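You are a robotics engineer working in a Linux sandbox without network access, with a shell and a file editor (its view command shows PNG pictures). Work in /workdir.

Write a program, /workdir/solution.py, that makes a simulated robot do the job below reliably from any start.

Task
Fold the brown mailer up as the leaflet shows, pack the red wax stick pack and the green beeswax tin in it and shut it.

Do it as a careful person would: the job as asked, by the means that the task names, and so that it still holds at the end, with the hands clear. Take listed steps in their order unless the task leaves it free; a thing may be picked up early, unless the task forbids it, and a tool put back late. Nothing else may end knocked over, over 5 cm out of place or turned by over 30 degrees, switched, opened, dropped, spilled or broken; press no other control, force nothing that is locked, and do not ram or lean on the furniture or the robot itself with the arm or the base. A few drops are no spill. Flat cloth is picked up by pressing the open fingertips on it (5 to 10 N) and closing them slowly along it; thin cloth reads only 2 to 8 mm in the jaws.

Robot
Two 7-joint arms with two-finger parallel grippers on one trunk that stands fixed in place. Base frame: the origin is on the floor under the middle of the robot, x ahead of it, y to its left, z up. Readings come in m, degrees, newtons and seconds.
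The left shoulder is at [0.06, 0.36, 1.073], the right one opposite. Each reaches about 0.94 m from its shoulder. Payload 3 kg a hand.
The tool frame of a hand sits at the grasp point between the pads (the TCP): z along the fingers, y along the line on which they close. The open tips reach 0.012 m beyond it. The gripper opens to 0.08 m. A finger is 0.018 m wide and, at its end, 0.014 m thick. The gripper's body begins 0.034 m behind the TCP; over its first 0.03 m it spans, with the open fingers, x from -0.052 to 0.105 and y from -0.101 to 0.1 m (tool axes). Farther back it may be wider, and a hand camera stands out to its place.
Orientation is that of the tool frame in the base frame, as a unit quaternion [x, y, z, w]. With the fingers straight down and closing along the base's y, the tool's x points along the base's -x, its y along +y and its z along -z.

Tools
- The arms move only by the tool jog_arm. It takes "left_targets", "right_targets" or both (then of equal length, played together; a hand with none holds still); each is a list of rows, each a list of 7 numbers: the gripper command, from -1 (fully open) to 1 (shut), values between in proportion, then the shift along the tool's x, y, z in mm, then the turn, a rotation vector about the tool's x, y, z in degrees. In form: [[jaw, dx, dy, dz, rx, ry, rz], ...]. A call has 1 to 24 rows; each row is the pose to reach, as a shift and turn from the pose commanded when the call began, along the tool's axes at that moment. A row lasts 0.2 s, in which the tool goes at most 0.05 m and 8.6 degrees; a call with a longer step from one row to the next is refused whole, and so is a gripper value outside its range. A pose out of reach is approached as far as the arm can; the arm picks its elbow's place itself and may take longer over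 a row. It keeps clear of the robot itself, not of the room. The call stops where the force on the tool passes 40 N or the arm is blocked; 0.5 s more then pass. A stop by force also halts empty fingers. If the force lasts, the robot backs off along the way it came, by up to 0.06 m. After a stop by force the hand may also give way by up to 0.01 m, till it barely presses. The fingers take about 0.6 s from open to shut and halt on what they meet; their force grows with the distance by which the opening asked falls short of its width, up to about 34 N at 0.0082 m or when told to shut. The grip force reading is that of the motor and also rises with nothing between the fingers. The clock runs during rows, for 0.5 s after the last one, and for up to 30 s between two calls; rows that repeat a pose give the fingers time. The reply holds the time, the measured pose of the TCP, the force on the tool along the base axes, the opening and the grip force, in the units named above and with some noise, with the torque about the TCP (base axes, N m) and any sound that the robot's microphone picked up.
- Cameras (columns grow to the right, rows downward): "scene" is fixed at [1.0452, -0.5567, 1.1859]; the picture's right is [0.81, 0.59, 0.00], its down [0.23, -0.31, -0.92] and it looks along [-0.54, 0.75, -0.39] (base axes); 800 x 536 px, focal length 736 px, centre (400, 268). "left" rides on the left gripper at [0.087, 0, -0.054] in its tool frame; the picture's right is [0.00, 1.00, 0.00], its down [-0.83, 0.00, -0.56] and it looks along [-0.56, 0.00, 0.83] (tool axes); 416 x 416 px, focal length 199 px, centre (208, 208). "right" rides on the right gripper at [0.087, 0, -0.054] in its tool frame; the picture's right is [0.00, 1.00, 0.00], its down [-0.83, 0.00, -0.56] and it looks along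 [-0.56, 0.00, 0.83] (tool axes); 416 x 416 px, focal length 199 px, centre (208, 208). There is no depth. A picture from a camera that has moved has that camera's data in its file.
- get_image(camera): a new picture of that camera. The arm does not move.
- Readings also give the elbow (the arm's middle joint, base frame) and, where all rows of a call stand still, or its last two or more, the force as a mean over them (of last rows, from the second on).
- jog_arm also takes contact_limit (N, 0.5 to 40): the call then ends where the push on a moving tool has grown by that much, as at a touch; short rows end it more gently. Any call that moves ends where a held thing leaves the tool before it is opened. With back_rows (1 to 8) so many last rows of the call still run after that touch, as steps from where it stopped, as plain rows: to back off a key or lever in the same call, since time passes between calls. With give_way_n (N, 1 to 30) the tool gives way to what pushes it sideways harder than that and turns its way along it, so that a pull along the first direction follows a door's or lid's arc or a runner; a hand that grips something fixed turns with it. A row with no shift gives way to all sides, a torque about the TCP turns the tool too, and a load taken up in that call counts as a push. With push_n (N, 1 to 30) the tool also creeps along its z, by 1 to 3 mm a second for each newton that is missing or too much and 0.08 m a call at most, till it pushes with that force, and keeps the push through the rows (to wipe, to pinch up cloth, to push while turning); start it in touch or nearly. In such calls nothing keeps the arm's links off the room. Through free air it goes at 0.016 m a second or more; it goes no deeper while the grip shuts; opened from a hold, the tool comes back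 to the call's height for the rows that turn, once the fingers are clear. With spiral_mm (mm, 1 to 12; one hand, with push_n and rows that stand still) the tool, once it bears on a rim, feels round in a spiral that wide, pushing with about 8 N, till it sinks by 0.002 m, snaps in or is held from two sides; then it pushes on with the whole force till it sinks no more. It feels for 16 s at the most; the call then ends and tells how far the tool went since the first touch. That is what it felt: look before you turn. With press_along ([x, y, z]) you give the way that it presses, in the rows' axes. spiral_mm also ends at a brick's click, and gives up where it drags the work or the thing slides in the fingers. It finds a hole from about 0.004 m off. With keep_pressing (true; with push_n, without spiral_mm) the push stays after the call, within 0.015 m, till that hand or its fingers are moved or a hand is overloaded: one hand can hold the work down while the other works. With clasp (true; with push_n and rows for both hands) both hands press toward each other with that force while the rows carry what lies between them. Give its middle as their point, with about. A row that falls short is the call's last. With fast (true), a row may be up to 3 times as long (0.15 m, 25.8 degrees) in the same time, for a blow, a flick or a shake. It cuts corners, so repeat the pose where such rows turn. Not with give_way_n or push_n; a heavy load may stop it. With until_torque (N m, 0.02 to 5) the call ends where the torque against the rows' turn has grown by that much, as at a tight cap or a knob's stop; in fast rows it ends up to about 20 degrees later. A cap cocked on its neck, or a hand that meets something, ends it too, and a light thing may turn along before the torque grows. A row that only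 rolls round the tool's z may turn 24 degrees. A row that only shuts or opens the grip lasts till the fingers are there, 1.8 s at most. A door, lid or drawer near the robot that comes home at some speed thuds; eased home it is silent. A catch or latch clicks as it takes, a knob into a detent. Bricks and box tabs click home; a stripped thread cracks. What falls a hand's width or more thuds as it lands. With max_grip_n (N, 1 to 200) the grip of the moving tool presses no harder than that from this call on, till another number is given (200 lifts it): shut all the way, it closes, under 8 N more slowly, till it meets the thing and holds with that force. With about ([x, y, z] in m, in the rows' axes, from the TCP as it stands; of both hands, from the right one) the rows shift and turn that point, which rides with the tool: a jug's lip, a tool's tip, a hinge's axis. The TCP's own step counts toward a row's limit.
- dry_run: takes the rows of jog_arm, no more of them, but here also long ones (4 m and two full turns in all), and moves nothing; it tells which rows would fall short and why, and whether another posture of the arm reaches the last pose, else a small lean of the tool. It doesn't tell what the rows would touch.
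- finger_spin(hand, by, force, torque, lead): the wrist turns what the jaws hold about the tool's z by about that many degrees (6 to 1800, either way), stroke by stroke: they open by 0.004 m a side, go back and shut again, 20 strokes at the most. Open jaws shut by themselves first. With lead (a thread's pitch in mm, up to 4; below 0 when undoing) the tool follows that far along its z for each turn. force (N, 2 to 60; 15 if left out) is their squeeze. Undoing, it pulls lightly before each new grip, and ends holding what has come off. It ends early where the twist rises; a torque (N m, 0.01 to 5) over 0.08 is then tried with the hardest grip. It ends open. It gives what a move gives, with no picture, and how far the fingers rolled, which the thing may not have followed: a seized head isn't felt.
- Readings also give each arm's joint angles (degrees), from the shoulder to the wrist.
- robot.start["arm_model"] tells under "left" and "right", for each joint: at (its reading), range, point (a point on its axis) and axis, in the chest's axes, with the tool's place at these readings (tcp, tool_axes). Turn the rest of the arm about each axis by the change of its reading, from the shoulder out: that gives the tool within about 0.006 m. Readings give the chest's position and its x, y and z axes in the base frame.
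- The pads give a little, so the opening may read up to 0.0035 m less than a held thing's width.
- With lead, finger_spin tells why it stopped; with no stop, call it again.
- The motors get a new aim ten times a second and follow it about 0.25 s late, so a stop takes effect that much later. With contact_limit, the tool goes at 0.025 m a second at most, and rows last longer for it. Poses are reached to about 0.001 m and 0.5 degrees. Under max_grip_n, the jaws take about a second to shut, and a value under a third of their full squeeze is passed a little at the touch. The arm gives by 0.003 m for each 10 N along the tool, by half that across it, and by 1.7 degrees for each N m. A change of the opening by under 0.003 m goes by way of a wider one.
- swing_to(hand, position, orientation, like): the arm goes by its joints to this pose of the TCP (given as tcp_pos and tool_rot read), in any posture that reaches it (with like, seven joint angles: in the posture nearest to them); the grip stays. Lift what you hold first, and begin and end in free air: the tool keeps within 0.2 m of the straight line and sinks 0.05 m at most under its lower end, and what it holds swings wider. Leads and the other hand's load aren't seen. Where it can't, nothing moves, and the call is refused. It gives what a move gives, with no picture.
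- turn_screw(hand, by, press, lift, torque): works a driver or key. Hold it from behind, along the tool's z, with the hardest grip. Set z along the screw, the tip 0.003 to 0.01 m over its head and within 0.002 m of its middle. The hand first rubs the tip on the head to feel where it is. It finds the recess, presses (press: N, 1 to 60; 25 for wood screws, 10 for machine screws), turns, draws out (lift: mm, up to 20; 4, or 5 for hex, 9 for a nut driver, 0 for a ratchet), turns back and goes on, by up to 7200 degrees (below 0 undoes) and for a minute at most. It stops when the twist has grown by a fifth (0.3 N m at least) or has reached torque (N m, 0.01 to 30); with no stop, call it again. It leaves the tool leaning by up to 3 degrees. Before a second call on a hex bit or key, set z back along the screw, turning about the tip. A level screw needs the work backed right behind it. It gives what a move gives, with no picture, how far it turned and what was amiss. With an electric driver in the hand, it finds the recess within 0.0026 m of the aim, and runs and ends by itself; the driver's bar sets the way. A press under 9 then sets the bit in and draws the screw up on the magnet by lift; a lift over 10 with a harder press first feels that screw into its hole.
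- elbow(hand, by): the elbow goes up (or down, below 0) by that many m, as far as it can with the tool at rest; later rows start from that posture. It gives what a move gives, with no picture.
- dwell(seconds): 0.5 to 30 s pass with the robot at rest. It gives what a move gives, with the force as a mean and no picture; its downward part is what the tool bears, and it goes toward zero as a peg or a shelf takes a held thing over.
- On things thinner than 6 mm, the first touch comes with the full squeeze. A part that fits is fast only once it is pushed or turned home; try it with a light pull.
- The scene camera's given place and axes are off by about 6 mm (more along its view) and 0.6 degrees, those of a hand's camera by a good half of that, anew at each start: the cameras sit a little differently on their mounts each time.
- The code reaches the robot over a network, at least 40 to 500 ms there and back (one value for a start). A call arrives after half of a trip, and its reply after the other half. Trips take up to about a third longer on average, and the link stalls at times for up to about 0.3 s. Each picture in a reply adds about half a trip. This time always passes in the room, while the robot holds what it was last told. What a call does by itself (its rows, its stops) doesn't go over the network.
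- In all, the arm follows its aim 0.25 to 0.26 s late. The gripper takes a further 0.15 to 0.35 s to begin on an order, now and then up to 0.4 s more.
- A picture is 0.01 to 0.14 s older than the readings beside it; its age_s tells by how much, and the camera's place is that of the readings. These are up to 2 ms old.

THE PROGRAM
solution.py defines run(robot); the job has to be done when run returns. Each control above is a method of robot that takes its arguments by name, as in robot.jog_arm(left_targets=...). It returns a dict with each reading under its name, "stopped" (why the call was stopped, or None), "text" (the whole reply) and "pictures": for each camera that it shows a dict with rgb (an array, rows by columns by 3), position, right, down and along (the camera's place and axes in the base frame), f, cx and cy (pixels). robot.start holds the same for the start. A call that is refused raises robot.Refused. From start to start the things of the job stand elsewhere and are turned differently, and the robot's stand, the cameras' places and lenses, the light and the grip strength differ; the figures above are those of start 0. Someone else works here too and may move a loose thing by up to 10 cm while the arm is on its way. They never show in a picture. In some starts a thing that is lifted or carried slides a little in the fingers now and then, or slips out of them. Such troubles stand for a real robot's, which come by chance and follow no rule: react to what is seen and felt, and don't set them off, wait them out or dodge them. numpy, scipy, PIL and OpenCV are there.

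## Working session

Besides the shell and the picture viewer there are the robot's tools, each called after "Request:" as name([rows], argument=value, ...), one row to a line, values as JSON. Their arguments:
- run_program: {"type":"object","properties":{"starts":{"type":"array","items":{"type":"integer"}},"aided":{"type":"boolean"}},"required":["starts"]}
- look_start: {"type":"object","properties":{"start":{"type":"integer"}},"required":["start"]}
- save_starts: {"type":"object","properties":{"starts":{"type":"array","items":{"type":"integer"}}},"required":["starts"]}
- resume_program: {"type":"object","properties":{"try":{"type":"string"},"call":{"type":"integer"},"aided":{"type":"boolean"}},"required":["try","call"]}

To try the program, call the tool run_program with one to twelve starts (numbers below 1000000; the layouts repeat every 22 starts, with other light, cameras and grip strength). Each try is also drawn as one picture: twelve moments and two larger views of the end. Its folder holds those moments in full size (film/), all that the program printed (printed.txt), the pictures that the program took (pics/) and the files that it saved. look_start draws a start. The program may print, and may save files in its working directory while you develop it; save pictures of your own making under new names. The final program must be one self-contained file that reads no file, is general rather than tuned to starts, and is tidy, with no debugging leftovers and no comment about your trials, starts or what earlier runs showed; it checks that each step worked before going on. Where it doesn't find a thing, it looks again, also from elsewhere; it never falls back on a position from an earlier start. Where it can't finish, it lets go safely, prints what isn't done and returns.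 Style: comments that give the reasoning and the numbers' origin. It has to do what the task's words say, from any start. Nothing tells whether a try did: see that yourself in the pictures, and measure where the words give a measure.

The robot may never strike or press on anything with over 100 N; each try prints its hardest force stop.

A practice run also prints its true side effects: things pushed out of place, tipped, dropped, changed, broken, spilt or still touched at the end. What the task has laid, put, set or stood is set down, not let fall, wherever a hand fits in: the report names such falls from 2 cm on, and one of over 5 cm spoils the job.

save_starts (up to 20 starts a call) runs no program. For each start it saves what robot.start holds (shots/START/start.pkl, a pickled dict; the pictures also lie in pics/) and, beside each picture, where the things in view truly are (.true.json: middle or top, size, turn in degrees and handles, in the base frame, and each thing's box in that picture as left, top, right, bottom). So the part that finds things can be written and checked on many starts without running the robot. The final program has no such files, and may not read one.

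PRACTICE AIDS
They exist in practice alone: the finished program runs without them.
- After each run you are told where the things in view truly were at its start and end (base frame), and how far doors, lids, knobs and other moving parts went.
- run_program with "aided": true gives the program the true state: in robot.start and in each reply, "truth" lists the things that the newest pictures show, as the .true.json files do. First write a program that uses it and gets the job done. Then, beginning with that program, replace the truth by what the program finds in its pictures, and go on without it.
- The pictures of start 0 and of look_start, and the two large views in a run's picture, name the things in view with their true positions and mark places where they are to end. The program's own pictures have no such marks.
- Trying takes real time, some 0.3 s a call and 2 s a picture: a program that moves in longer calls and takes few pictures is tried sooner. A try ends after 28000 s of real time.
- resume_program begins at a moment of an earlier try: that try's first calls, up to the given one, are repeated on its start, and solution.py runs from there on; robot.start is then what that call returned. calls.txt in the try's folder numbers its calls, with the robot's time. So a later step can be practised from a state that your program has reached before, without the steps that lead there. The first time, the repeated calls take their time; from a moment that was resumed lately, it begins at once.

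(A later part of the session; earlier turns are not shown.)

```bash
cd /workdir; ls; ls dev; wc -l dev/*.py
```

```text
__pycache__
dev
pics
runs
shots
solution.py
start0
L
M
__pycache__
arm.py
card.py
dbg.py
e1.py
exp.py
exp_main.py
fold.py
fold_v2.py
lay.py
lib0.py
mk.sh
model.pkl
plan.py
rig.py
t1.py
v1.py
v2.py
v3.py
virt.py
viz.py
   82 dev/arm.py
   44 dev/card.py
   41 dev/dbg.py
   25 dev/e1.py
   28 dev/exp.py
   28 dev/exp_main.py
  164 dev/fold.py
  148 dev/fold_v2.py
   19 dev/lay.py
  107 dev/lib0.py
   64 dev/plan.py
  127 dev/rig.py
    7 dev/t1.py
    8 dev/v1.py
    9 dev/v2.py
   10 dev/v3.py
   52 dev/virt.py
   15 dev/viz.py
  978 total
```

```bash
cd /workdir; cat dev/rig.py
```

```text
import re
import numpy as np
from scipy.spatial.transform import Rotation as Rot

A = np.array
HANDS = ('left', 'right')
def sd(a): return np.sin(np.radians(a))
def cd(a): return np.cos(np.radians(a))
def T(p=(0, 0, 0), R=None):
    M = np.eye(4); M[:3, 3] = p
    if R is not None: M[:3, :3] = R
    return M
def rot(axis, deg):
    a = A(axis, float); return Rot.from_rotvec(a / np.linalg.norm(a) * np.radians(deg)).as_matrix()
def axes(z, x):
    z = A(z, float); z /= np.linalg.norm(z); x = A(x, float); x = x - z * (x @ z); x /= np.linalg.norm(x)
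    return np.column_stack([x, np.cross(z, x), z])
def inv(M): return T(-M[:3, :3].T @ M[:3, 3], M[:3, :3].T)
def lerp(a, b, s):
    turn = Rot.from_matrix(a[:3, :3].T @ b[:3, :3]).as_rotvec()
    return T(a[:3, 3] * (1 - s) + b[:3, 3] * s, a[:3, :3] @ Rot.from_rotvec(s * turn).as_matrix())
def gap(a, b):
    return np.linalg.norm(a[:3, 3] - b[:3, 3]), np.degrees(Rot.from_matrix(a[:3, :3].T @ b[:3, :3]).magnitude())
TIP = T((0, 0, 12))

class Stop(Exception): pass
def clearance(a, b):
    d = np.linalg.norm(a[:, None, :3] - b[None, :, :3], axis=2) - a[:, None, 3] - b[None, :, 3]
    return d.min(), np.unravel_index(d.argmin(), d.shape)
def leaflet_room(L, balls):
    p = (balls[:, :3] - L[:3, 3]) @ L[:3, :3] - (0, -60, 0); u = A([0, sd(22), cd(22)])
    near = np.outer(np.clip(p @ u, 0, 318), u); near[:, 0] = np.clip(p[:, 0], -210, 210)
    return np.linalg.norm(p - near, axis=1) - balls[:, 3]


class Rig:
    """All lengths in mm; poses are those of the middle of the fingertips' end."""
    real = True; L = None
    def __init__(s, robot):
        s.robot = robot; s.last = dict(robot.start); s.take(robot.start)
        s.cmd = {h: s.pose(h) for h in HANDS}
        s.open = {h: s.width(h) for h in HANDS}
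    def take(s, rep):
        s.last = {**{k: v for k, v in s.last.items() if 'mean' not in k}, **rep}
        return rep
    def pose(s, h):
        return T(A(s.last[h + '_tcp_pos']) * 1000, Rot.from_quat(s.last[h + '_tool_rot']).as_matrix()) @ TIP
    def width(s, h): return s.last[h + '_gripper_width'] * 1000
    def force(s, h): return A(s.last.get(h + '_mean force', s.last[h + '_ft_force']))
    def move(s, paths, step=40, turn=8, opening=None, hold=0, **kw):
        paths = {h: ([w] if isinstance(w, np.ndarray) else list(w)) for h, w in paths.items()}
        if opening is not None:
            for h in paths: s.open[h] = opening.get(h, s.open[h]) if isinstance(opening, dict) else opening
        rows = {h: [] for h in paths}; at = {h: s.cmd[h] for h in paths}
        for i in range(max(map(len, paths.values()))):
            to = {h: w[min(i, len(w) - 1)] for h, w in paths.items()}
            n = 1
            for h in paths:
                d, a = gap(at[h], to[h])
                roll = at[h][:3, 2] @ to[h][:3, 2] > 0.999999 and turn >= 8
                n = max(n, int(np.ceil(max(d / step, a / (22 if roll else turn)) - 1e-6)))
            for h in paths:
                rows[h] += [lerp(at[h], to[h], (k + 1) / n) for k in range(n)]; at[h] = to[h]
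        for h in paths: rows[h] += [rows[h][-1]] * hold
        n = len(rows[h]); i = 0; jolts = 0
        while i < n:
            k = n - i if n - i <= 24 else min(24, n - i - 4); before = dict(s.cmd)
            stopped = s.jog({h: rows[h][i:i + k] for h in paths}, **kw)
            if stopped and 'passed its limit' in stopped:
                row = re.search(r'row (\d+)', stopped); done = int(row[1]) - 1 if row else k - 1
                holder = not any(h + ' hand' in stopped for h in paths)
                jolts += 1 if holder else 2
                if jolts > 3: return False
                if done: before.update({h: rows[h][i + done - 1] for h in paths})
                m = min(24, int(max(gap(s.cmd[h], before[h])[0] for h in HANDS) / 1.5) + 2)
                if s.jog({h: [lerp(s.cmd[h], before[h], (j + 1) / m) for j in range(m)] for h in HANDS}): return False
                k = done
            elif stopped: return False
            i += k
        return True
    def jog(s, rows, **kw):
        args = {}
        for h, poses in rows.items():
            jaw = float(np.clip(1 - s.open[h] / 40, -1, 1)); args[h + '_targets'] = []
            for M in poses:
                D = TIP @ inv(s.cmd[h]) @ M @ inv(TIP)
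                args[h + '_targets'].append([jaw, *map(float, D[:3, 3]), *map(float, np.degrees(Rot.from_matrix(D[:3, :3]).as_rotvec()))])
        stopped = s.take(s.robot.jog_arm(**args, **kw))['stopped']
        for h in rows: s.cmd[h] = rows[h][-1]
        if stopped:
            for h in (HANDS if 'passed its limit' in stopped else rows): s.cmd[h] = s.pose(h)
        for h in rows:
            d, a = gap(s.cmd[h], s.pose(h))
            if d > 14 or a > 5: s.cmd[h] = s.pose(h); stopped = 'fell short'
        return stopped
    def joints(s, h): return A(s.last[h + '_joint angles'])
    def swing(s, h, M, q):
        tcp = M @ inv(TIP)
        s.take(s.robot.swing_to(hand=h, position=list(tcp[:3, 3] / 1000), orientation=list(Rot.from_matrix(M[:3, :3]).as_quat()), like=list(map(float, q))))
        s.cmd[h] = M if max(gap(M, s.pose(h))) < 5 else s.pose(h)
    def enter(s, poses):
        order = list(poses)
        if len(order) == 2:
            room = lambda a, b: min(clearance(s.arm[a].balls(s.joints(a) * (1 - t) + s.postures[a] * t), s.arm[b].balls(s.joints(b)))[0] for t in np.linspace(0, 1, 9))
            order.sort(key=lambda h: -room(h, HANDS[h == 'left']))
        for h in order:
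            if h in s.direct: s.move({h: poses[h]})
            else: s.swing(h, poses[h], s.postures[h])
    def room(s, balls):
        return min((balls[:, 2] - balls[:, 3]).min() - 740, 999 if s.L is None else leaflet_room(s.L, balls).min())
    def settle(g, goals):
        g.move(goals, step=1, hold=1)
        bias = {h: 0.0 for h in goals}
        for _ in range(3):
            err = {h: g.pose(h)[2, 3] - M[2, 3] for h, M in goals.items()}
            if max(map(abs, err.values())) < 0.5: break
            for h in goals: bias[h] -= err[h] * 0.8
            g.move({h: T((0, 0, bias[h])) @ M for h, M in goals.items()}, step=0.7, hold=1)
    def press(g, h, newtons, way=(0, 0, -1), rate=3.5, most=5, step=0.7):
        for _ in range(6):
            lack = newtons + g.force(h) @ way
            if lack < 0.15 * newtons: return True
            g.move({h: T(A(way) * min(lack / rate, most)) @ g.cmd[h]}, step=step, hold=2)
        return False
    def dwell(s, seconds): s.take(s.robot.dwell(seconds=seconds))
    def look(s, cam):
        return s.take(s.robot.get_image(camera=cam))['pictures'][cam]
```

```bash
cd /workdir; cat dev/fold.py
```

```text
from plan import *
CARD = 3.0
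def other(h): return HANDS[h == 'left']
def fingers(B, p, lean=0, cam=-1, edge=0, off=0):
    """Hand that closes along X, leans toward +Y by lean, has its camera toward cam*Y; the tip's edge on side edge*Y, off mm along X, is at p."""
    R = axes((0, -sd(lean), -cd(lean)), (0, cam, 0))
    return B @ T(A(p, float) - R[:, 0] * 9 * edge * cam - A([off, 0, 0]), R)
def sideways(B, side): return B @ T(R=rot([0, 0, 1], -90 * side))
def on_wall(hinge, out, r, a):
    """(y, z) of the outer face of a panel hinged at y=hinge that lay toward out*Y, r from the hinge, folded by a."""
    return hinge + out * (r * cd(a) + 1.5 * sd(a)), 1.5 + r * sd(a) - 1.5 * cd(a)
def up(M, z): return T((0, 0, z)) @ M
def toggle(g, P, edge, way, arc, away, far=6):
    """edge: the tip against the panel's end on the table; way: along the panel; arc(d): the path with the tip d beyond edge."""
    at = lambda z, back: T((0, 0, z) - back * way) @ edge
    for _ in range(3):
        g.move({P: at(7, far)}, step=20); g.move({P: at(3, far)}, step=1.5)
        if far > 6: g.move({P: at(3, 5)}, step=6)
        g.settle({P: at(0.7, 3.5)})
        g.press(P, 11, way, 2.3, 8); d = (g.cmd[P] - edge)[:3, 3] @ way; g.st(f'squeeze {d:.1f}')
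        d = d + 2 if g.real else 4.5; path = arc(d)
        g.move({P: path[:3]}, step=2); g.move({P: path[3:]}, step=8, hold=1); g.st('toggled', P)
        if np.linalg.norm(g.force(P)) > 2: return d
        g.move({P: away}, step=15)
    raise Stop('a panel would not rise')
def front_wall(g, B, H):
    P = other(H)
    hold = lambda z, y=16: fingers(B, (0, y, z), 20, 1, 1)
    def push(r, a, lean, x=0): return fingers(B, (x, *on_wall(-51.5, -1, r, a)), -lean, -1, 1)
    x = 45 if P == 'right' else -45
    g.enter({P: fingers(B, (0, -140, 150), 0, -1, 1), H: hold(150, 60)})
    g.move({H: [hold(40), hold(9)], P: [fingers(B, (0, -125, 40), 0, -1, 1), fingers(B, (0, -118, 7), 0, -1, 1)]}, opening={H: 60, P: 40})
    g.move({H: hold(1)}, step=1.2, hold=2)
    g.press(H, 20); g.move({H: T(-2.6 * B[:3, 1]) @ g.cmd[H]}, step=1, hold=1); g.press(H, 23); g.st('press')
    r = 60 - toggle(g, P, fingers(B, (0, -111.5, 0), 0, -1, 1), B[:3, 1], lambda d: [push(60 - d, a, 0) for a in (2, 5, 10, 20, 30, 38)], [push(75, 40, 0), push(75, 10, 0)])
    g.move({P: [push(r, 45, 0), push(r + 1, 51, 0), push(r + 3, 51, 0), push(62, 49, 0), push(70, 40, 5), push(70, 15, 20, x), push(64, 11, 20, x)]}, step=12); g.st('let go')
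    g.move({P: [push(r, a, l, x) for r, a, l in ((57, 13, 20), (54, 22, 20), (52, 35, 22), (50, 50, 26), (47, 65, 28))]}, step=6)
    g.move({P: [push(45, a, 28, x) for a in (80, 95, 110, 125, 134)]}, step=10, hold=6); g.st('134')
    g.move({P: [push(45, a, 28, x) for a in (120, 105, 90, 75, 58)]}, step=12)
    g.move({P: [push(70, 52, 20, x), fingers(B, (0, -120, 130), -10)], H: [hold(20), hold(130, 110)]}); g.st('free', 'scene')
def back_start(g, B, H):
    P = other(H)
    hold = lambda z: fingers(B, (0, 106, z), 28, 1, 1)
    def lift(r, a, lean): return fingers(B, (0, *on_wall(51.5, -1, r, a)), -lean, 1, 1)
    g.enter({P: fingers(B, (0, -120, 150), 0, 1), H: hold(130)})
    g.move({H: [hold(40), hold(9)], P: [fingers(B, (0, -100, 70), 0, 1, 1), fingers(B, (0, -100, 10), 0, 1, 1)]}, opening={H: 60, P: 40})
    g.move({H: hold(1)}, step=1.2, hold=1)
    g.press(H, 20); g.move({H: T(-2.6 * B[:3, 1]) @ g.cmd[H]}, step=1, hold=1); g.press(H, 23); g.st('press')
    r = 104.5 - toggle(g, P, fingers(B, (0, -53, 0), 0, 1, 1), B[:3, 1], lambda d: [lift(104.5 - d, a, l) for a, l in ((1.5, 0), (3, 0), (6, 0), (12, 0), (20, 0), (30, 4))], [lift(150, 25, 0), lift(152, 4, 0)], 46)
    g.move({P: [lift(r + d, a, l) for d, a, l in ((0, 40, 8), (0, 50, 12), (1, 60, 16), (1, 68, 18), (1, 78, 20))]}, step=10); g.dwell(4); g.st('75', 'scene')
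    g.move({P: [lift(r + 3, 60, 20), lift(r + 5, 45, 20), lift(125, 38, 15)]}, step=12); g.st('free', 'scene')
    g.move({H: [hold(15), fingers(B, (0, 160, 90), 15, 1, 1), fingers(B, (0, 170, 220), 0, 1, 1)], P: [lift(160, 38, 10), fingers(B, (0, -120, 170), 0, 1), fingers(B, (0, -120, 220), 0, 1)]}, step=25); g.st('off', 'scene')
def side_hold(B, m, a, z=0):
    y, zz = on_wall(51.5, -1, 87, a)
    return fingers(sideways(B, m), (-m * (y + 42), 185, zz + 3 + z), 20, 1, 1)
def behind_tuck(B, a, lean, cam, out=0):
    """The finger's face, 22 mm above its tip, at the tuck flap's edge."""
    return fingers(B, (0, 51.5 + 214.5 * cd(a) + out - 22 * sd(lean), 214.5 * sd(a) - 22 * cd(lean)), lean, cam, -1)
def behind(B, r, a, lean, cam=1): return fingers(B, (0, *on_wall(51.5, 1, r, a)), lean, cam, -1)
def back_more(g, B, H, m, cam):
    P = other(H); hold = lambda *a: side_hold(B, m, *a)
    g.enter({P: hold(50, 140), H: fingers(B, (0, 200, 240), 0, cam)})
    g.move({P: hold(50, 10), H: g.cmd[H]}, opening={P: 56, H: 0})
    g.move({P: [hold(a) for a in (45, 35, 25, 15, 5)]}, step=8); g.move({P: hold(0, -2)}, step=1.2, hold=2)
    g.press(P, 24); g.st('side', 'left')
    g.move({H: [up(behind_tuck(B, 33, 5, cam, 24), 60), behind_tuck(B, 33, 10, cam, 20)]}, step=30)
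    g.move({H: [behind_tuck(B, a, l, cam) for a, l in ((35, 24), (45, 25), (55, 25), (65, 20), (78, 15), (90, 12))] + [behind(B, 190, a, l, cam) for a, l in ((102, 8), (115, 2), (133, -4))]}, step=18); g.dwell(3); g.st('126', 'scene')
    g.move({H: [behind(B, 195, a, l, cam) for a, l in ((110, 6), (92, 16), (75, 25), (58, 30))] + [fingers(B, (0, 205, 235), 0, cam)]}, step=30); g.st('free', 'scene')
def back_wall(g, B, H):
    push = lambda *a: behind(B, *a)
    g.enter({H: fingers(B, (0, 205, 235), 0, 1)})
    g.move({H: [fingers(B, (0, 207, 125), 0, 1), fingers(B, (0, 170, 82), 24, 1), fingers(B, (0, 125, 47), 45, 1)]}, step=25); g.st('behind', 'scene')
    g.move({H: [push(50, a, l) for a, l in ((80, 45), (95, 36), (110, 25), (128, 18))]}, step=10); g.move({H: push(50, 141, 12)}, step=3, hold=1); g.st('141')
    g.press(H, 19, B[:3, :3] @ (0, -sd(146), cd(146)), 2, 4, 1.5); g.dwell(5); g.st('152', 'scene')
    g.move({H: [push(50, a, l) for a, l in ((140, 14), (130, 18), (110, 28), (90, 40), (75, 45))]}, step=8, hold=2); g.st('rel', 'scene')
    g.move({H: [fingers(B, (0, 120, 80), 35, 1), fingers(B, (0, 150, 160), 15, 1), fingers(B, (0, 150, 270), 0, 1)]})
def let_go(g, h, z=200): g.move({h: [up(g.cmd[h], d) for d in (2, 5, 10, z)]})
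def drag(g, B, B2, h, m, a=62):
    def at(F, r):
        return F @ T((25, -51.5 - r * cd(a), 1.5 + r * sd(a)), axes((0, cd(a), -sd(a)), (m, 0, 0)))
    g.enter({h: up(at(B, 80), 60)})
    g.move({h: [at(B, 80), at(B, 40)]}, opening=36, step=25)
    g.move({h: g.cmd[h]}, opening=0, max_grip_n=20); g.st('pinched')
    g.move({h: [up(at(B, 40), 1), up(at(B2, 40), 1), at(B2, 40)]}, step=8, turn=3, hold=1); g.st('dragged', 'scene')
    g.move({h: g.cmd[h]}, opening=36)
    g.move({h: [at(B2, 80), up(at(B2, 80), 60)]}, step=25)
def flap_hold(B, m, z=0): return fingers(sideways(B, m), (0, 168, CARD + z), 20, 1, 1)
def hold_flap(g, B, h, m):
    g.move({h: flap_hold(B, m, 7)}, opening=64); g.move({h: flap_hold(B, m, -2)}, step=1.2, hold=2); g.press(h, 25)
def front_more(g, B, P, m):
    def push(r, a, lean): return fingers(B, (m * 20, *on_wall(-51.5, -1, r, a)), -lean, -1, 1)
    g.enter({other(P): flap_hold(B, -m, 130), P: fingers(B, (m * 20, -140, 130), 0, -1, 1)})
    hold_flap(g, B, other(P), -m)
    g.move({P: [push(85, 30, 20), push(52, 35, 24)] + [push(45, a, 28) for a in (50, 65, 80, 95, 110, 128)]}, step=12, opening=40); g.move({P: push(45, 141, 28)}, step=3, hold=1)
    g.press(P, 20, B[:3, :3] @ (0, sd(146), cd(146)), 2, 4, 1.5); g.dwell(5); g.st('152', P)
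    g.move({P: [push(45, a, 28) for a in (140, 130, 115, 100, 85, 66)]}, step=8); g.st('rel', P)
    g.move({P: fingers(B, (m * 60, -120, 110), -10)})
def one_finger(B, m, p, lean=0, yaw=0, k=1):
    """Open hand on side m, camera to the front (yaw 0) or outward (90); p (mirrored for m < 0) is the middle of the inner/front (k=1) or outer/back fingertip."""
    R = rot([0, 0, 1], m * yaw) @ axes((0, sd(lean), -cd(lean)), (0, -1, 0))
    return B @ T((A(p, float) + 47 * k * A([cd(yaw), sd(yaw), 0])) * (m, 1, 1), R)
def on_ear(B, m, end, e):
    if end > 0: r, z, lean, yaw = np.interp(e, (55, 100, 140), (46, 41, 38)), 18, 28, np.clip(85 - 1.1 * e, 0, 85)
    else: r, z, lean, yaw = np.interp(e, (55, 100, 140), (44, 38, 36)), 19, np.interp(e, (100, 160), (28, 5)), 90
    n = A([sd(e), end * cd(e)]); depth = 7 * abs(n @ (cd(yaw), sd(yaw))) + 9 * cd(lean) * abs(n @ (-sd(yaw), cd(yaw)))
    return one_finger(B, m, (*((85, end * 51.5) + r * A([cd(e), -end * sd(e)]) + n * (1.5 + depth)), z), lean, yaw, end)
def ears(g, B, P, m, hold=False):
    g.enter({P: one_finger(B, m, (185, 60, 120), 15, 85), **({other(P): flap_hold(B, -m, 130)} if hold else {})})
    if hold: hold_flap(g, B, other(P), -m)
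    for end in (1, -1):
        at = lambda e: on_ear(B, m, end, e)
        g.move({P: [one_finger(B, m, (x, end * y, z), lean, 88, end) for x, y, z, lean in ((165, 100, 70, 24), (145, 108, 30, 28), (125, 106, 19, 28))]}, opening=80, step=30)
        g.st('at ear', 'scene')
        g.move({P: [at(e) for e in (*range(-10, 160, 15), 165)]}, step=10); g.dwell(2); g.st('165', ['scene',P])
        g.move({P: [at(e) for e in (150, 135, 120, 105, 90)]}, step=8)
        g.move({P: [one_finger(B, m, (125, end * 12, 30), 28, 45 - 45 * end, end), one_finger(B, m, (175, -20, 85), 15, 45 - 45 * end, end)]}, step=25); g.st('free', 'scene')
def upright(g, B, P, m):
    at = lambda r, a: fingers(B, (m * 35, *on_wall(-51.5, -1, r, a)), -15, -1, 1)
    g.enter({P: fingers(B, (m * 60, -95, 110), -15)})
    g.move({P: at(50, 62)}, opening=40); g.move({P: [at(48, 80), at(46, 96)]}, step=4, hold=2); g.move({P: at(46, 82)}, step=3); g.st('front up', 'scene')
    g.move({P: [fingers(B, (m * 35, -80, 90), -15), fingers(B, (0, -20, 250))]})
def upright2(g, B, P, m):
    at = lambda y, z: fingers(B, (m * 25, y, z), -8, -1, -1)
    g.enter({P: at(20, 235)})
    g.move({P: [at(135, 235), at(135, 185)]})
    g.move({P: [at(85, 195), at(33, 195)]}, step=12, hold=2); g.move({P: at(66, 195)}, step=6); g.st('back up', 'scene')
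    g.move({P: [at(75, 240), fingers(B, (m * 200, 0, 240))]})
ROLL = 44
def side(B, m, x, z, lean, y=-22):
    """Hand on side m that closes along X and leans outward, the middle between its tips at (m*x, y, z)."""
    return B @ T((m * x, y, z), axes((-m * sd(lean), 0, -cd(lean)), (0, -1, 0)))
def on_flap(B, m, outer, bend, r, lean):
    """The inner fingertip on the inner wall's outer face, r from its hinge."""
    a = outer + 2 * bend
    p = A([88.3, 1.5]) + sum(l * A([cd(t), sd(t)]) for l, t in ((61.1, outer), (6.7, outer + bend), (r, a)))
    n = A([sd(a), -cd(a)]); u = A([cd(lean), -sd(lean)])
    return side(B, m, *(p + n * (1.5 + 7 * abs(n @ u)) + u * (ROLL / 2 + 7)), lean)
def astride(B, m, z, lean, opening=ROLL, x=91):
    """The outer finger's inner corner on the upright outer wall."""
    return side(B, m, x - opening / 2 * cd(lean), z + opening / 2 * sd(lean), lean)
def lift_side(g, B, P, m):
    H = other(P)
    edge = lambda x, z: side(B, m, x + ROLL / 2 + 14, z, 0)
    g.enter({P: edge(220, 140)})
    g.move({P: edge(223, 30), }, opening=ROLL)
    if g.real: g.move({H: T(2.6 * m * B[:3, 0]) @ g.cmd[H]}, step=1)
    arc = lambda d, angles=(2, 5, 10, 20, 32, 45): [edge(149.4 + 6.7 * cd(a / 2) + (57.9 - d) * cd(a) + .8 * sd(a), 1.5 + 6.7 * sd(a / 2) + (57.9 - d) * sd(a) - .8 * cd(a)) for a in angles]
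    d = toggle(g, P, edge(214, 0), -m * B[:3, 0], arc, [edge(215, 50), edge(225, 30)])
    g.move({P: arc(d, (58, 70))}, step=8, hold=1); g.st('70', P)
    g.move({P: [edge(182, 62), edge(205, 55), edge(222, 30), edge(219, 4)]}, step=15); g.st('let go', P)
    g.move({P: [edge(213, 4), edge(208, 12), edge(201, 24), edge(192, 38), edge(180, 55)]}, step=7); g.st('pass 2', P)
    g.move({P: [edge(160, 78), edge(131, 98)]}, step=10); g.st('upright', 'scene')
    roll(g, B, P, m)
def roll(g, B, h, m):
    g.move({h: [on_flap(B, m, 70, 25, 42, 20), on_flap(B, m, 86, 33, 35, 30), astride(B, m, 42, 30)]}, step=8); g.st('level', 'scene')
    g.move({h: [astride(B, m, 34, 20), astride(B, m, 24, 8)]}, step=4, turn=3); g.st('down', 'scene')
    for w, lean in ((33, 4), (22, 0), (12, 0)):
        g.move({h: astride(B, m, 24, lean, w, 90)}, opening=w, step=3, hold=2); g.st(f'w{w} {g.width(h):.1f}', 'scene')
def finish(g, B, h, m):
    g.move({h: g.cmd[h]}, opening=0, max_grip_n=20, hold=2); g.st(f'shut {g.width(h):.1f}', 'scene')
    g.move({h: g.cmd[h]}, opening=ROLL, hold=2); g.st('open', 'scene')
    g.move({h: [up(g.cmd[h], 70), side(B, m, 196, 105, 0)]}, step=25); g.st('off', 'scene')
def roles(B):
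    return HANDS if B[1, 0] > -sd(85) and B[0, 0] > 0 else HANDS[::-1]
```

```bash
cd /workdir; cat dev/exp.py dev/dbg.py dev/plan.py dev/L dev/M solution.py
```

```text
from dbg import *
from fold import *
def fresh(g):
    g.look('scene'); g.B=g.box(); return g.B
def need(g,name,lo,hi=200):
    if not lo<=g.ang(name)<=hi: raise Stop(f'{name} {g.ang(name)}')
def walls(g):
    B=fresh(g)
    perform(g, front_wall, [(B, h) for h in roles(B)]); B=fresh(g)
    perform(g, back_start, [(B, h) for h in roles(B)]); B=fresh(g); need(g,'back wall',20)
def walls2(g):
    B=fresh(g)
    args = perform(g, back_more, [(B, h, m * (1 if h == 'left' else -1), cam) for cam in (1,-1) for m in (1, -1) for h in roles(B)])
    perform(g, back_wall, [args[:2]]); let_go(g, other(args[1])); B=fresh(g); g.st('CHECKPOINT walls'); need(g,'back wall',75)
def place(g):
    B=fresh(g); B2=T((566,-55,740),rot([0,0,1],-90))
    perform(g, drag, [(B,B2,h,m,g.ang('front wall')) for h in HANDS[::-1] for m in (1,-1)]); B=fresh(g); g.st('CHECKPOINT dragged')
def ears1(g):
    B=fresh(g); perform(g, ears, [(B,'right',1)]); let_go(g,'left',130); B=fresh(g); g.st('CHECKPOINT ears')
    need(g,'right back ear',70); need(g,'right front ear',70)
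def ears2(g):
    B=fresh(g); perform(g, ears, [(B,'left',-1,True)]); g.st('CHECKPOINT ears2'); need(g,'left back ear',70); need(g,'left front ear',70)
def side1(g):
    B=fresh(g); perform(g, upright, [(B,'left',-1)]); perform(g, upright2, [(B,'left',-1)])
    perform(g, lift_side, [(B,'left',-1)]); g.st('CHECKPOINT rolled'); finish(g,B,'left',-1)
def run(robot):
    g=DRig(robot)
    for f in (ears2,side1): f(g)
import os, pickle, builtins
from plan import *
np.set_printoptions(precision=2, suppress=True, linewidth=200)
_log = open('log.txt', 'w', buffering=1) if 'runs' in os.getcwd() else None
def log(*a): builtins.print(*a, file=_log)
AB = {'lid': 'lid', 'front wall': 'F', 'back wall': 'B', 'tuck flap': 'T'}
class DRig(Rig):
    strict = True
    def __init__(s, robot):
        s.things = {}; s.n = 0; s.B = np.eye(4); super().__init__(robot); s.n = 0; s.note = log
        if 'arm_model' in robot.start: pickle.dump({k: v for k, v in robot.start.items() if k in ('arm_model', 'chest position', 'chest axes')}, open('/workdir/dev/model.pkl', 'wb'))
        st = robot.start if 'arm_model' in robot.start else pickle.load(open('/workdir/dev/model.pkl', 'rb'))
        s.arm = {h: Arm(st, h) for h in HANDS}
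    def take(s, rep):
        s.n += 1
        for t in rep.get('truth') or []:
            s.things[t['name']] = dict(t, t=rep.get('t'))
        l = s.things.get('mailer leaflet')
        if l: s.L = T([l['centre'][0] * 1000, l['centre'][1] * 1000, 740], rot([0, 0, 1], l['yaw']))
        note = [l for l in rep['text'].split('\n') if l.strip() and not l.startswith(('t:', 'left_', 'right_', 'left j', 'right j', 'chest', 'stops so', 'stopped in'))] if 'arm_model' not in rep and not rep.get('pictures') else []
        if note: log(f'  [{s.n}] note:', ' / '.join(note)[:200])
        if rep.get('stopped'): log(f'  [{s.n}] STOP', rep['stopped'].replace('the force on the tool passed its limit','limit').replace('(the readings are from after the stop); the commanded pose is now the measured one','')[:150])
        return super().take(rep)
    def move(s, *a, **k):
        ok = super().move(*a, **k)
        if not ok and not s.last['stopped']: log(f'  [{s.n}] SHORT', [np.round(s.last[h + '_joint angles']) for h in HANDS])
        if not ok and s.strict: s.st('failed', 'scene'); raise Stop('failed')
        return ok
    def box(s):
        m = s.things['brown mailer']; return T([m['centre'][0] * 1000, m['centre'][1] * 1000, 740], rot([0, 0, 1], m['yaw'])) @ T((0, -51.5 * (1 - cd(m['tilt'])) - 1.5 * sd(m['tilt']), 0))
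    def ang(s, n): return s.things['brown mailer ' + n]['now']
    def st(s, tag='', cam=None):
        for c in ([cam] if isinstance(cam, str) else cam or []): s.look(c)
        ab = lambda n: AB.get(n[13:]) or ''.join(w[0] for w in n.split()[2:])
        o = [f"{h[0]}({','.join(f'{v:.1f}' if abs(v)<9.9 else f'{v:.0f}' for v in (inv(s.B) @ s.pose(h))[:3, 3])}|{','.join(f'{v:.0f}' for v in s.B[:3, :3].T @ s.force(h)+0.0)})" for h in HANDS]
        a = ' '.join(f"{ab(n)}={t['now']:.0f}{'' if t['t'] == s.last['t'] else '?'}" for n, t in sorted(s.things.items()) if abs(t.get('now', 0)) > 1.5)
        m = s.things.get('brown mailer'); b = ''
        if m:
            c = (inv(s.B) @ A([*(A(m['centre']) * 1000), 1]))[:3]; dy = m['yaw'] - np.degrees(np.arctan2(s.B[1, 0], s.B[0, 0]))
            b = f"box({c[0]:.0f},{c[1]:.0f},{c[2]:.0f}) {dy:.0f} t{m['tilt']}{'' if m['t'] == s.last['t'] else '?'}"
        log(f"[{s.n}] {s.last['t']:.0f}s {tag}", *o, a, b)
from arm import *
LINKS = 23
class Ghost:
    """Stands in for the Rig while a step is rehearsed: it only notes the poses."""
    real = False
    def __init__(s, g):
        s.cmd = {}; s.open = dict(g.open); s.track = []; s.first = {}
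    def enter(s, poses):
        s.first = poses; s.cmd = dict(poses); s.track.append((dict(s.cmd), dict(s.open)))
    def move(s, paths, opening=None, **_):
        paths = {h: ([w] if isinstance(w, np.ndarray) else list(w)) for h, w in paths.items()}
        if opening is not None:
            for h in paths: s.open[h] = opening.get(h, s.open[h]) if isinstance(opening, dict) else opening
        for i in range(max(map(len, paths.values()))):
            to = {h: w[min(i, len(w) - 1)] for h, w in paths.items()}
            n = int(max(max(gap(s.cmd[h], to[h]) / A([60, 15])) for h in to)) + 1; at = dict(s.cmd)
            for k in range(n):
                s.cmd.update({h: lerp(at[h], to[h], (k + 1) / n) for h in to})
                if max(max(gap(s.cmd[h], s.track[-1][0][h]) / A([15, 5])) for h in to) > 1: s.track.append((dict(s.cmd), dict(s.open)))
        return True
    def pose(s, h): return s.cmd[h]
    def force(s, h): return np.full(3, 5.)
    def width(s, h): return s.open[h]
    def __getattr__(s, name): return lambda *a, **k: True
def tracks(g, h, ghost):
    """For every posture at the step's entry: (score, joints, spheres along the step)."""
    arm = g.arm[h]; out = []
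    if h not in ghost.first: return [(50, None, A([arm.balls(g.joints(h), g.open[h])] * len(ghost.track)), '')]
    near, e = arm.follow(g.joints(h), ghost.first[h])
    for q0 in [near] * int(e < 1 and gap(g.cmd[h], ghost.first[h])[1] < 50) + arm.postures(ghost.first[h]):
        q = q0; balls = []; score = (50, ''); at = None
        for cmd, opening in ghost.track:
            if cmd[h] is not at:
                p, e = arm.ik(q, cmd[h]); at = cmd[h]
                b = arm.balls(p, opening[h])
                score = min(score, (2 * arm.margin(p) - 4 - e, 'lim'), (70 - np.abs(p - q).max(), 'jump'), (g.room(b[LINKS:]) - 15, 'room')); q = p
                if score[0] < -30: break
            balls.append(b)
        else: out.append((score[0], q0, A(balls), score[1]))
    return out
def plan(g, step, *args):
    ghost = Ghost(g); step(ghost, *args); best = (-999, None, 'none')
    rights = tracks(g, 'right', ghost)
    for sl, ql, bl, wl in tracks(g, 'left', ghost):
        for sr, qr, br, wr in rights:
            d = np.linalg.norm(bl[:, :, None, :3] - br[:, None, :, :3], axis=3) - bl[:, :, None, 3] - br[:, None, :, 3]
            c = min(d[:, LINKS:].min(), d[:, :, LINKS:].min()) - 10
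            qs = {h: q for h, q in zip(HANDS, (ql, qr)) if q is not None}
            score = min(sl, sr, c, 25) + (min(sl, 40) + min(sr, 40) + min(c, 40)) / 10 - sum(np.abs(q - g.joints(h))[:3].max() / 60 + abs(g.arm[h].swing(q) - 35) / 20 for h, q in qs.items())
            if score > best[0]: best = (score, qs, f'L {sl:.0f}{wl} R {sr:.0f}{wr} c {c:.0f} sw {[round(g.arm[h].swing(q)) for h, q in qs.items()]}')
    return best
def perform(g, step, variants):
    best = None
    for args in variants:
        p = plan(g, step, *args)
        if best is None or p[0] > best[0][0] + 3: best = p, args
        if best[0][0] > 18: break
    (score, qs, why), args = best
    g.note(step.__name__, f'{score:.0f}', why, [a for a in args if not isinstance(a, np.ndarray)])
    if qs is None: raise Stop('out of reach')
    g.postures = qs; ghost = Ghost(g); step(ghost, *args)
    g.direct = [h for h in qs if np.abs(g.arm[h].follow(g.joints(h), ghost.first[h])[0] - qs[h]).max() < 0.1 and gap(g.cmd[h], ghost.first[h])[1] < 50]
    step(g, *args)
    return args
#!/bin/bash
# newest run's logs: L [lines] [width]
cd /workdir/runs; n=$(ls | tail -1 | cut -d_ -f1)
for r in ${n}_*; do echo "== $r $(date +%T)"; tail -n ${1:-60} $r/log.txt | cut -c1-${2:-200}; done
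#!/usr/bin/env python3
# M run cols scale names... : mosaic of a run's pictures into pics/v.png ; name may be n (index among pics, negative ok)
import sys,glob,cv2,numpy as np
run=sorted(glob.glob(f'/workdir/runs/{sys.argv[1]}*'))[-1]; cols=int(sys.argv[2]); sc=float(sys.argv[3]); fs=sorted(glob.glob(run+'/pics/*.png')); ims=[]
for n in sys.argv[4:]:
    crop=None
    if ':' in n: n,c=n.split(':'); crop=list(map(int,c.split(',')))
    f=fs[int(n)] if n.startswith('-') else (glob.glob(f'{run}/pics/{n}*.png')+glob.glob(f'{run}/film/{n[1:]}*.png'))[0]
    im=cv2.imread(f)
    if crop: im=im[crop[1]:crop[3],crop[0]:crop[2]]
    im=cv2.resize(im,None,fx=sc,fy=sc,interpolation=cv2.INTER_CUBIC if sc>1 else cv2.INTER_AREA); cv2.putText(im,f.split('/')[-1][:-4],(4,16),0,.55,(0,255,255),2); ims.append(im)
h=max(i.shape[0] for i in ims); w=max(i.shape[1] for i in ims); ims=[np.pad(i,((0,h-i.shape[0]),(0,w-i.shape[1]),(0,0))) for i in ims]
while len(ims)%cols: ims.append(ims[0]*0)
cv2.imwrite('/workdir/pics/v.png',np.vstack([np.hstack(ims[i:i+cols]) for i in range(0,len(ims),cols)]))
import sys; sys.path.insert(0,'/workdir/dev')
import exp, rig
def run(robot):
    try: exp.run(robot)
    except rig.Stop as e: print(e)
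```

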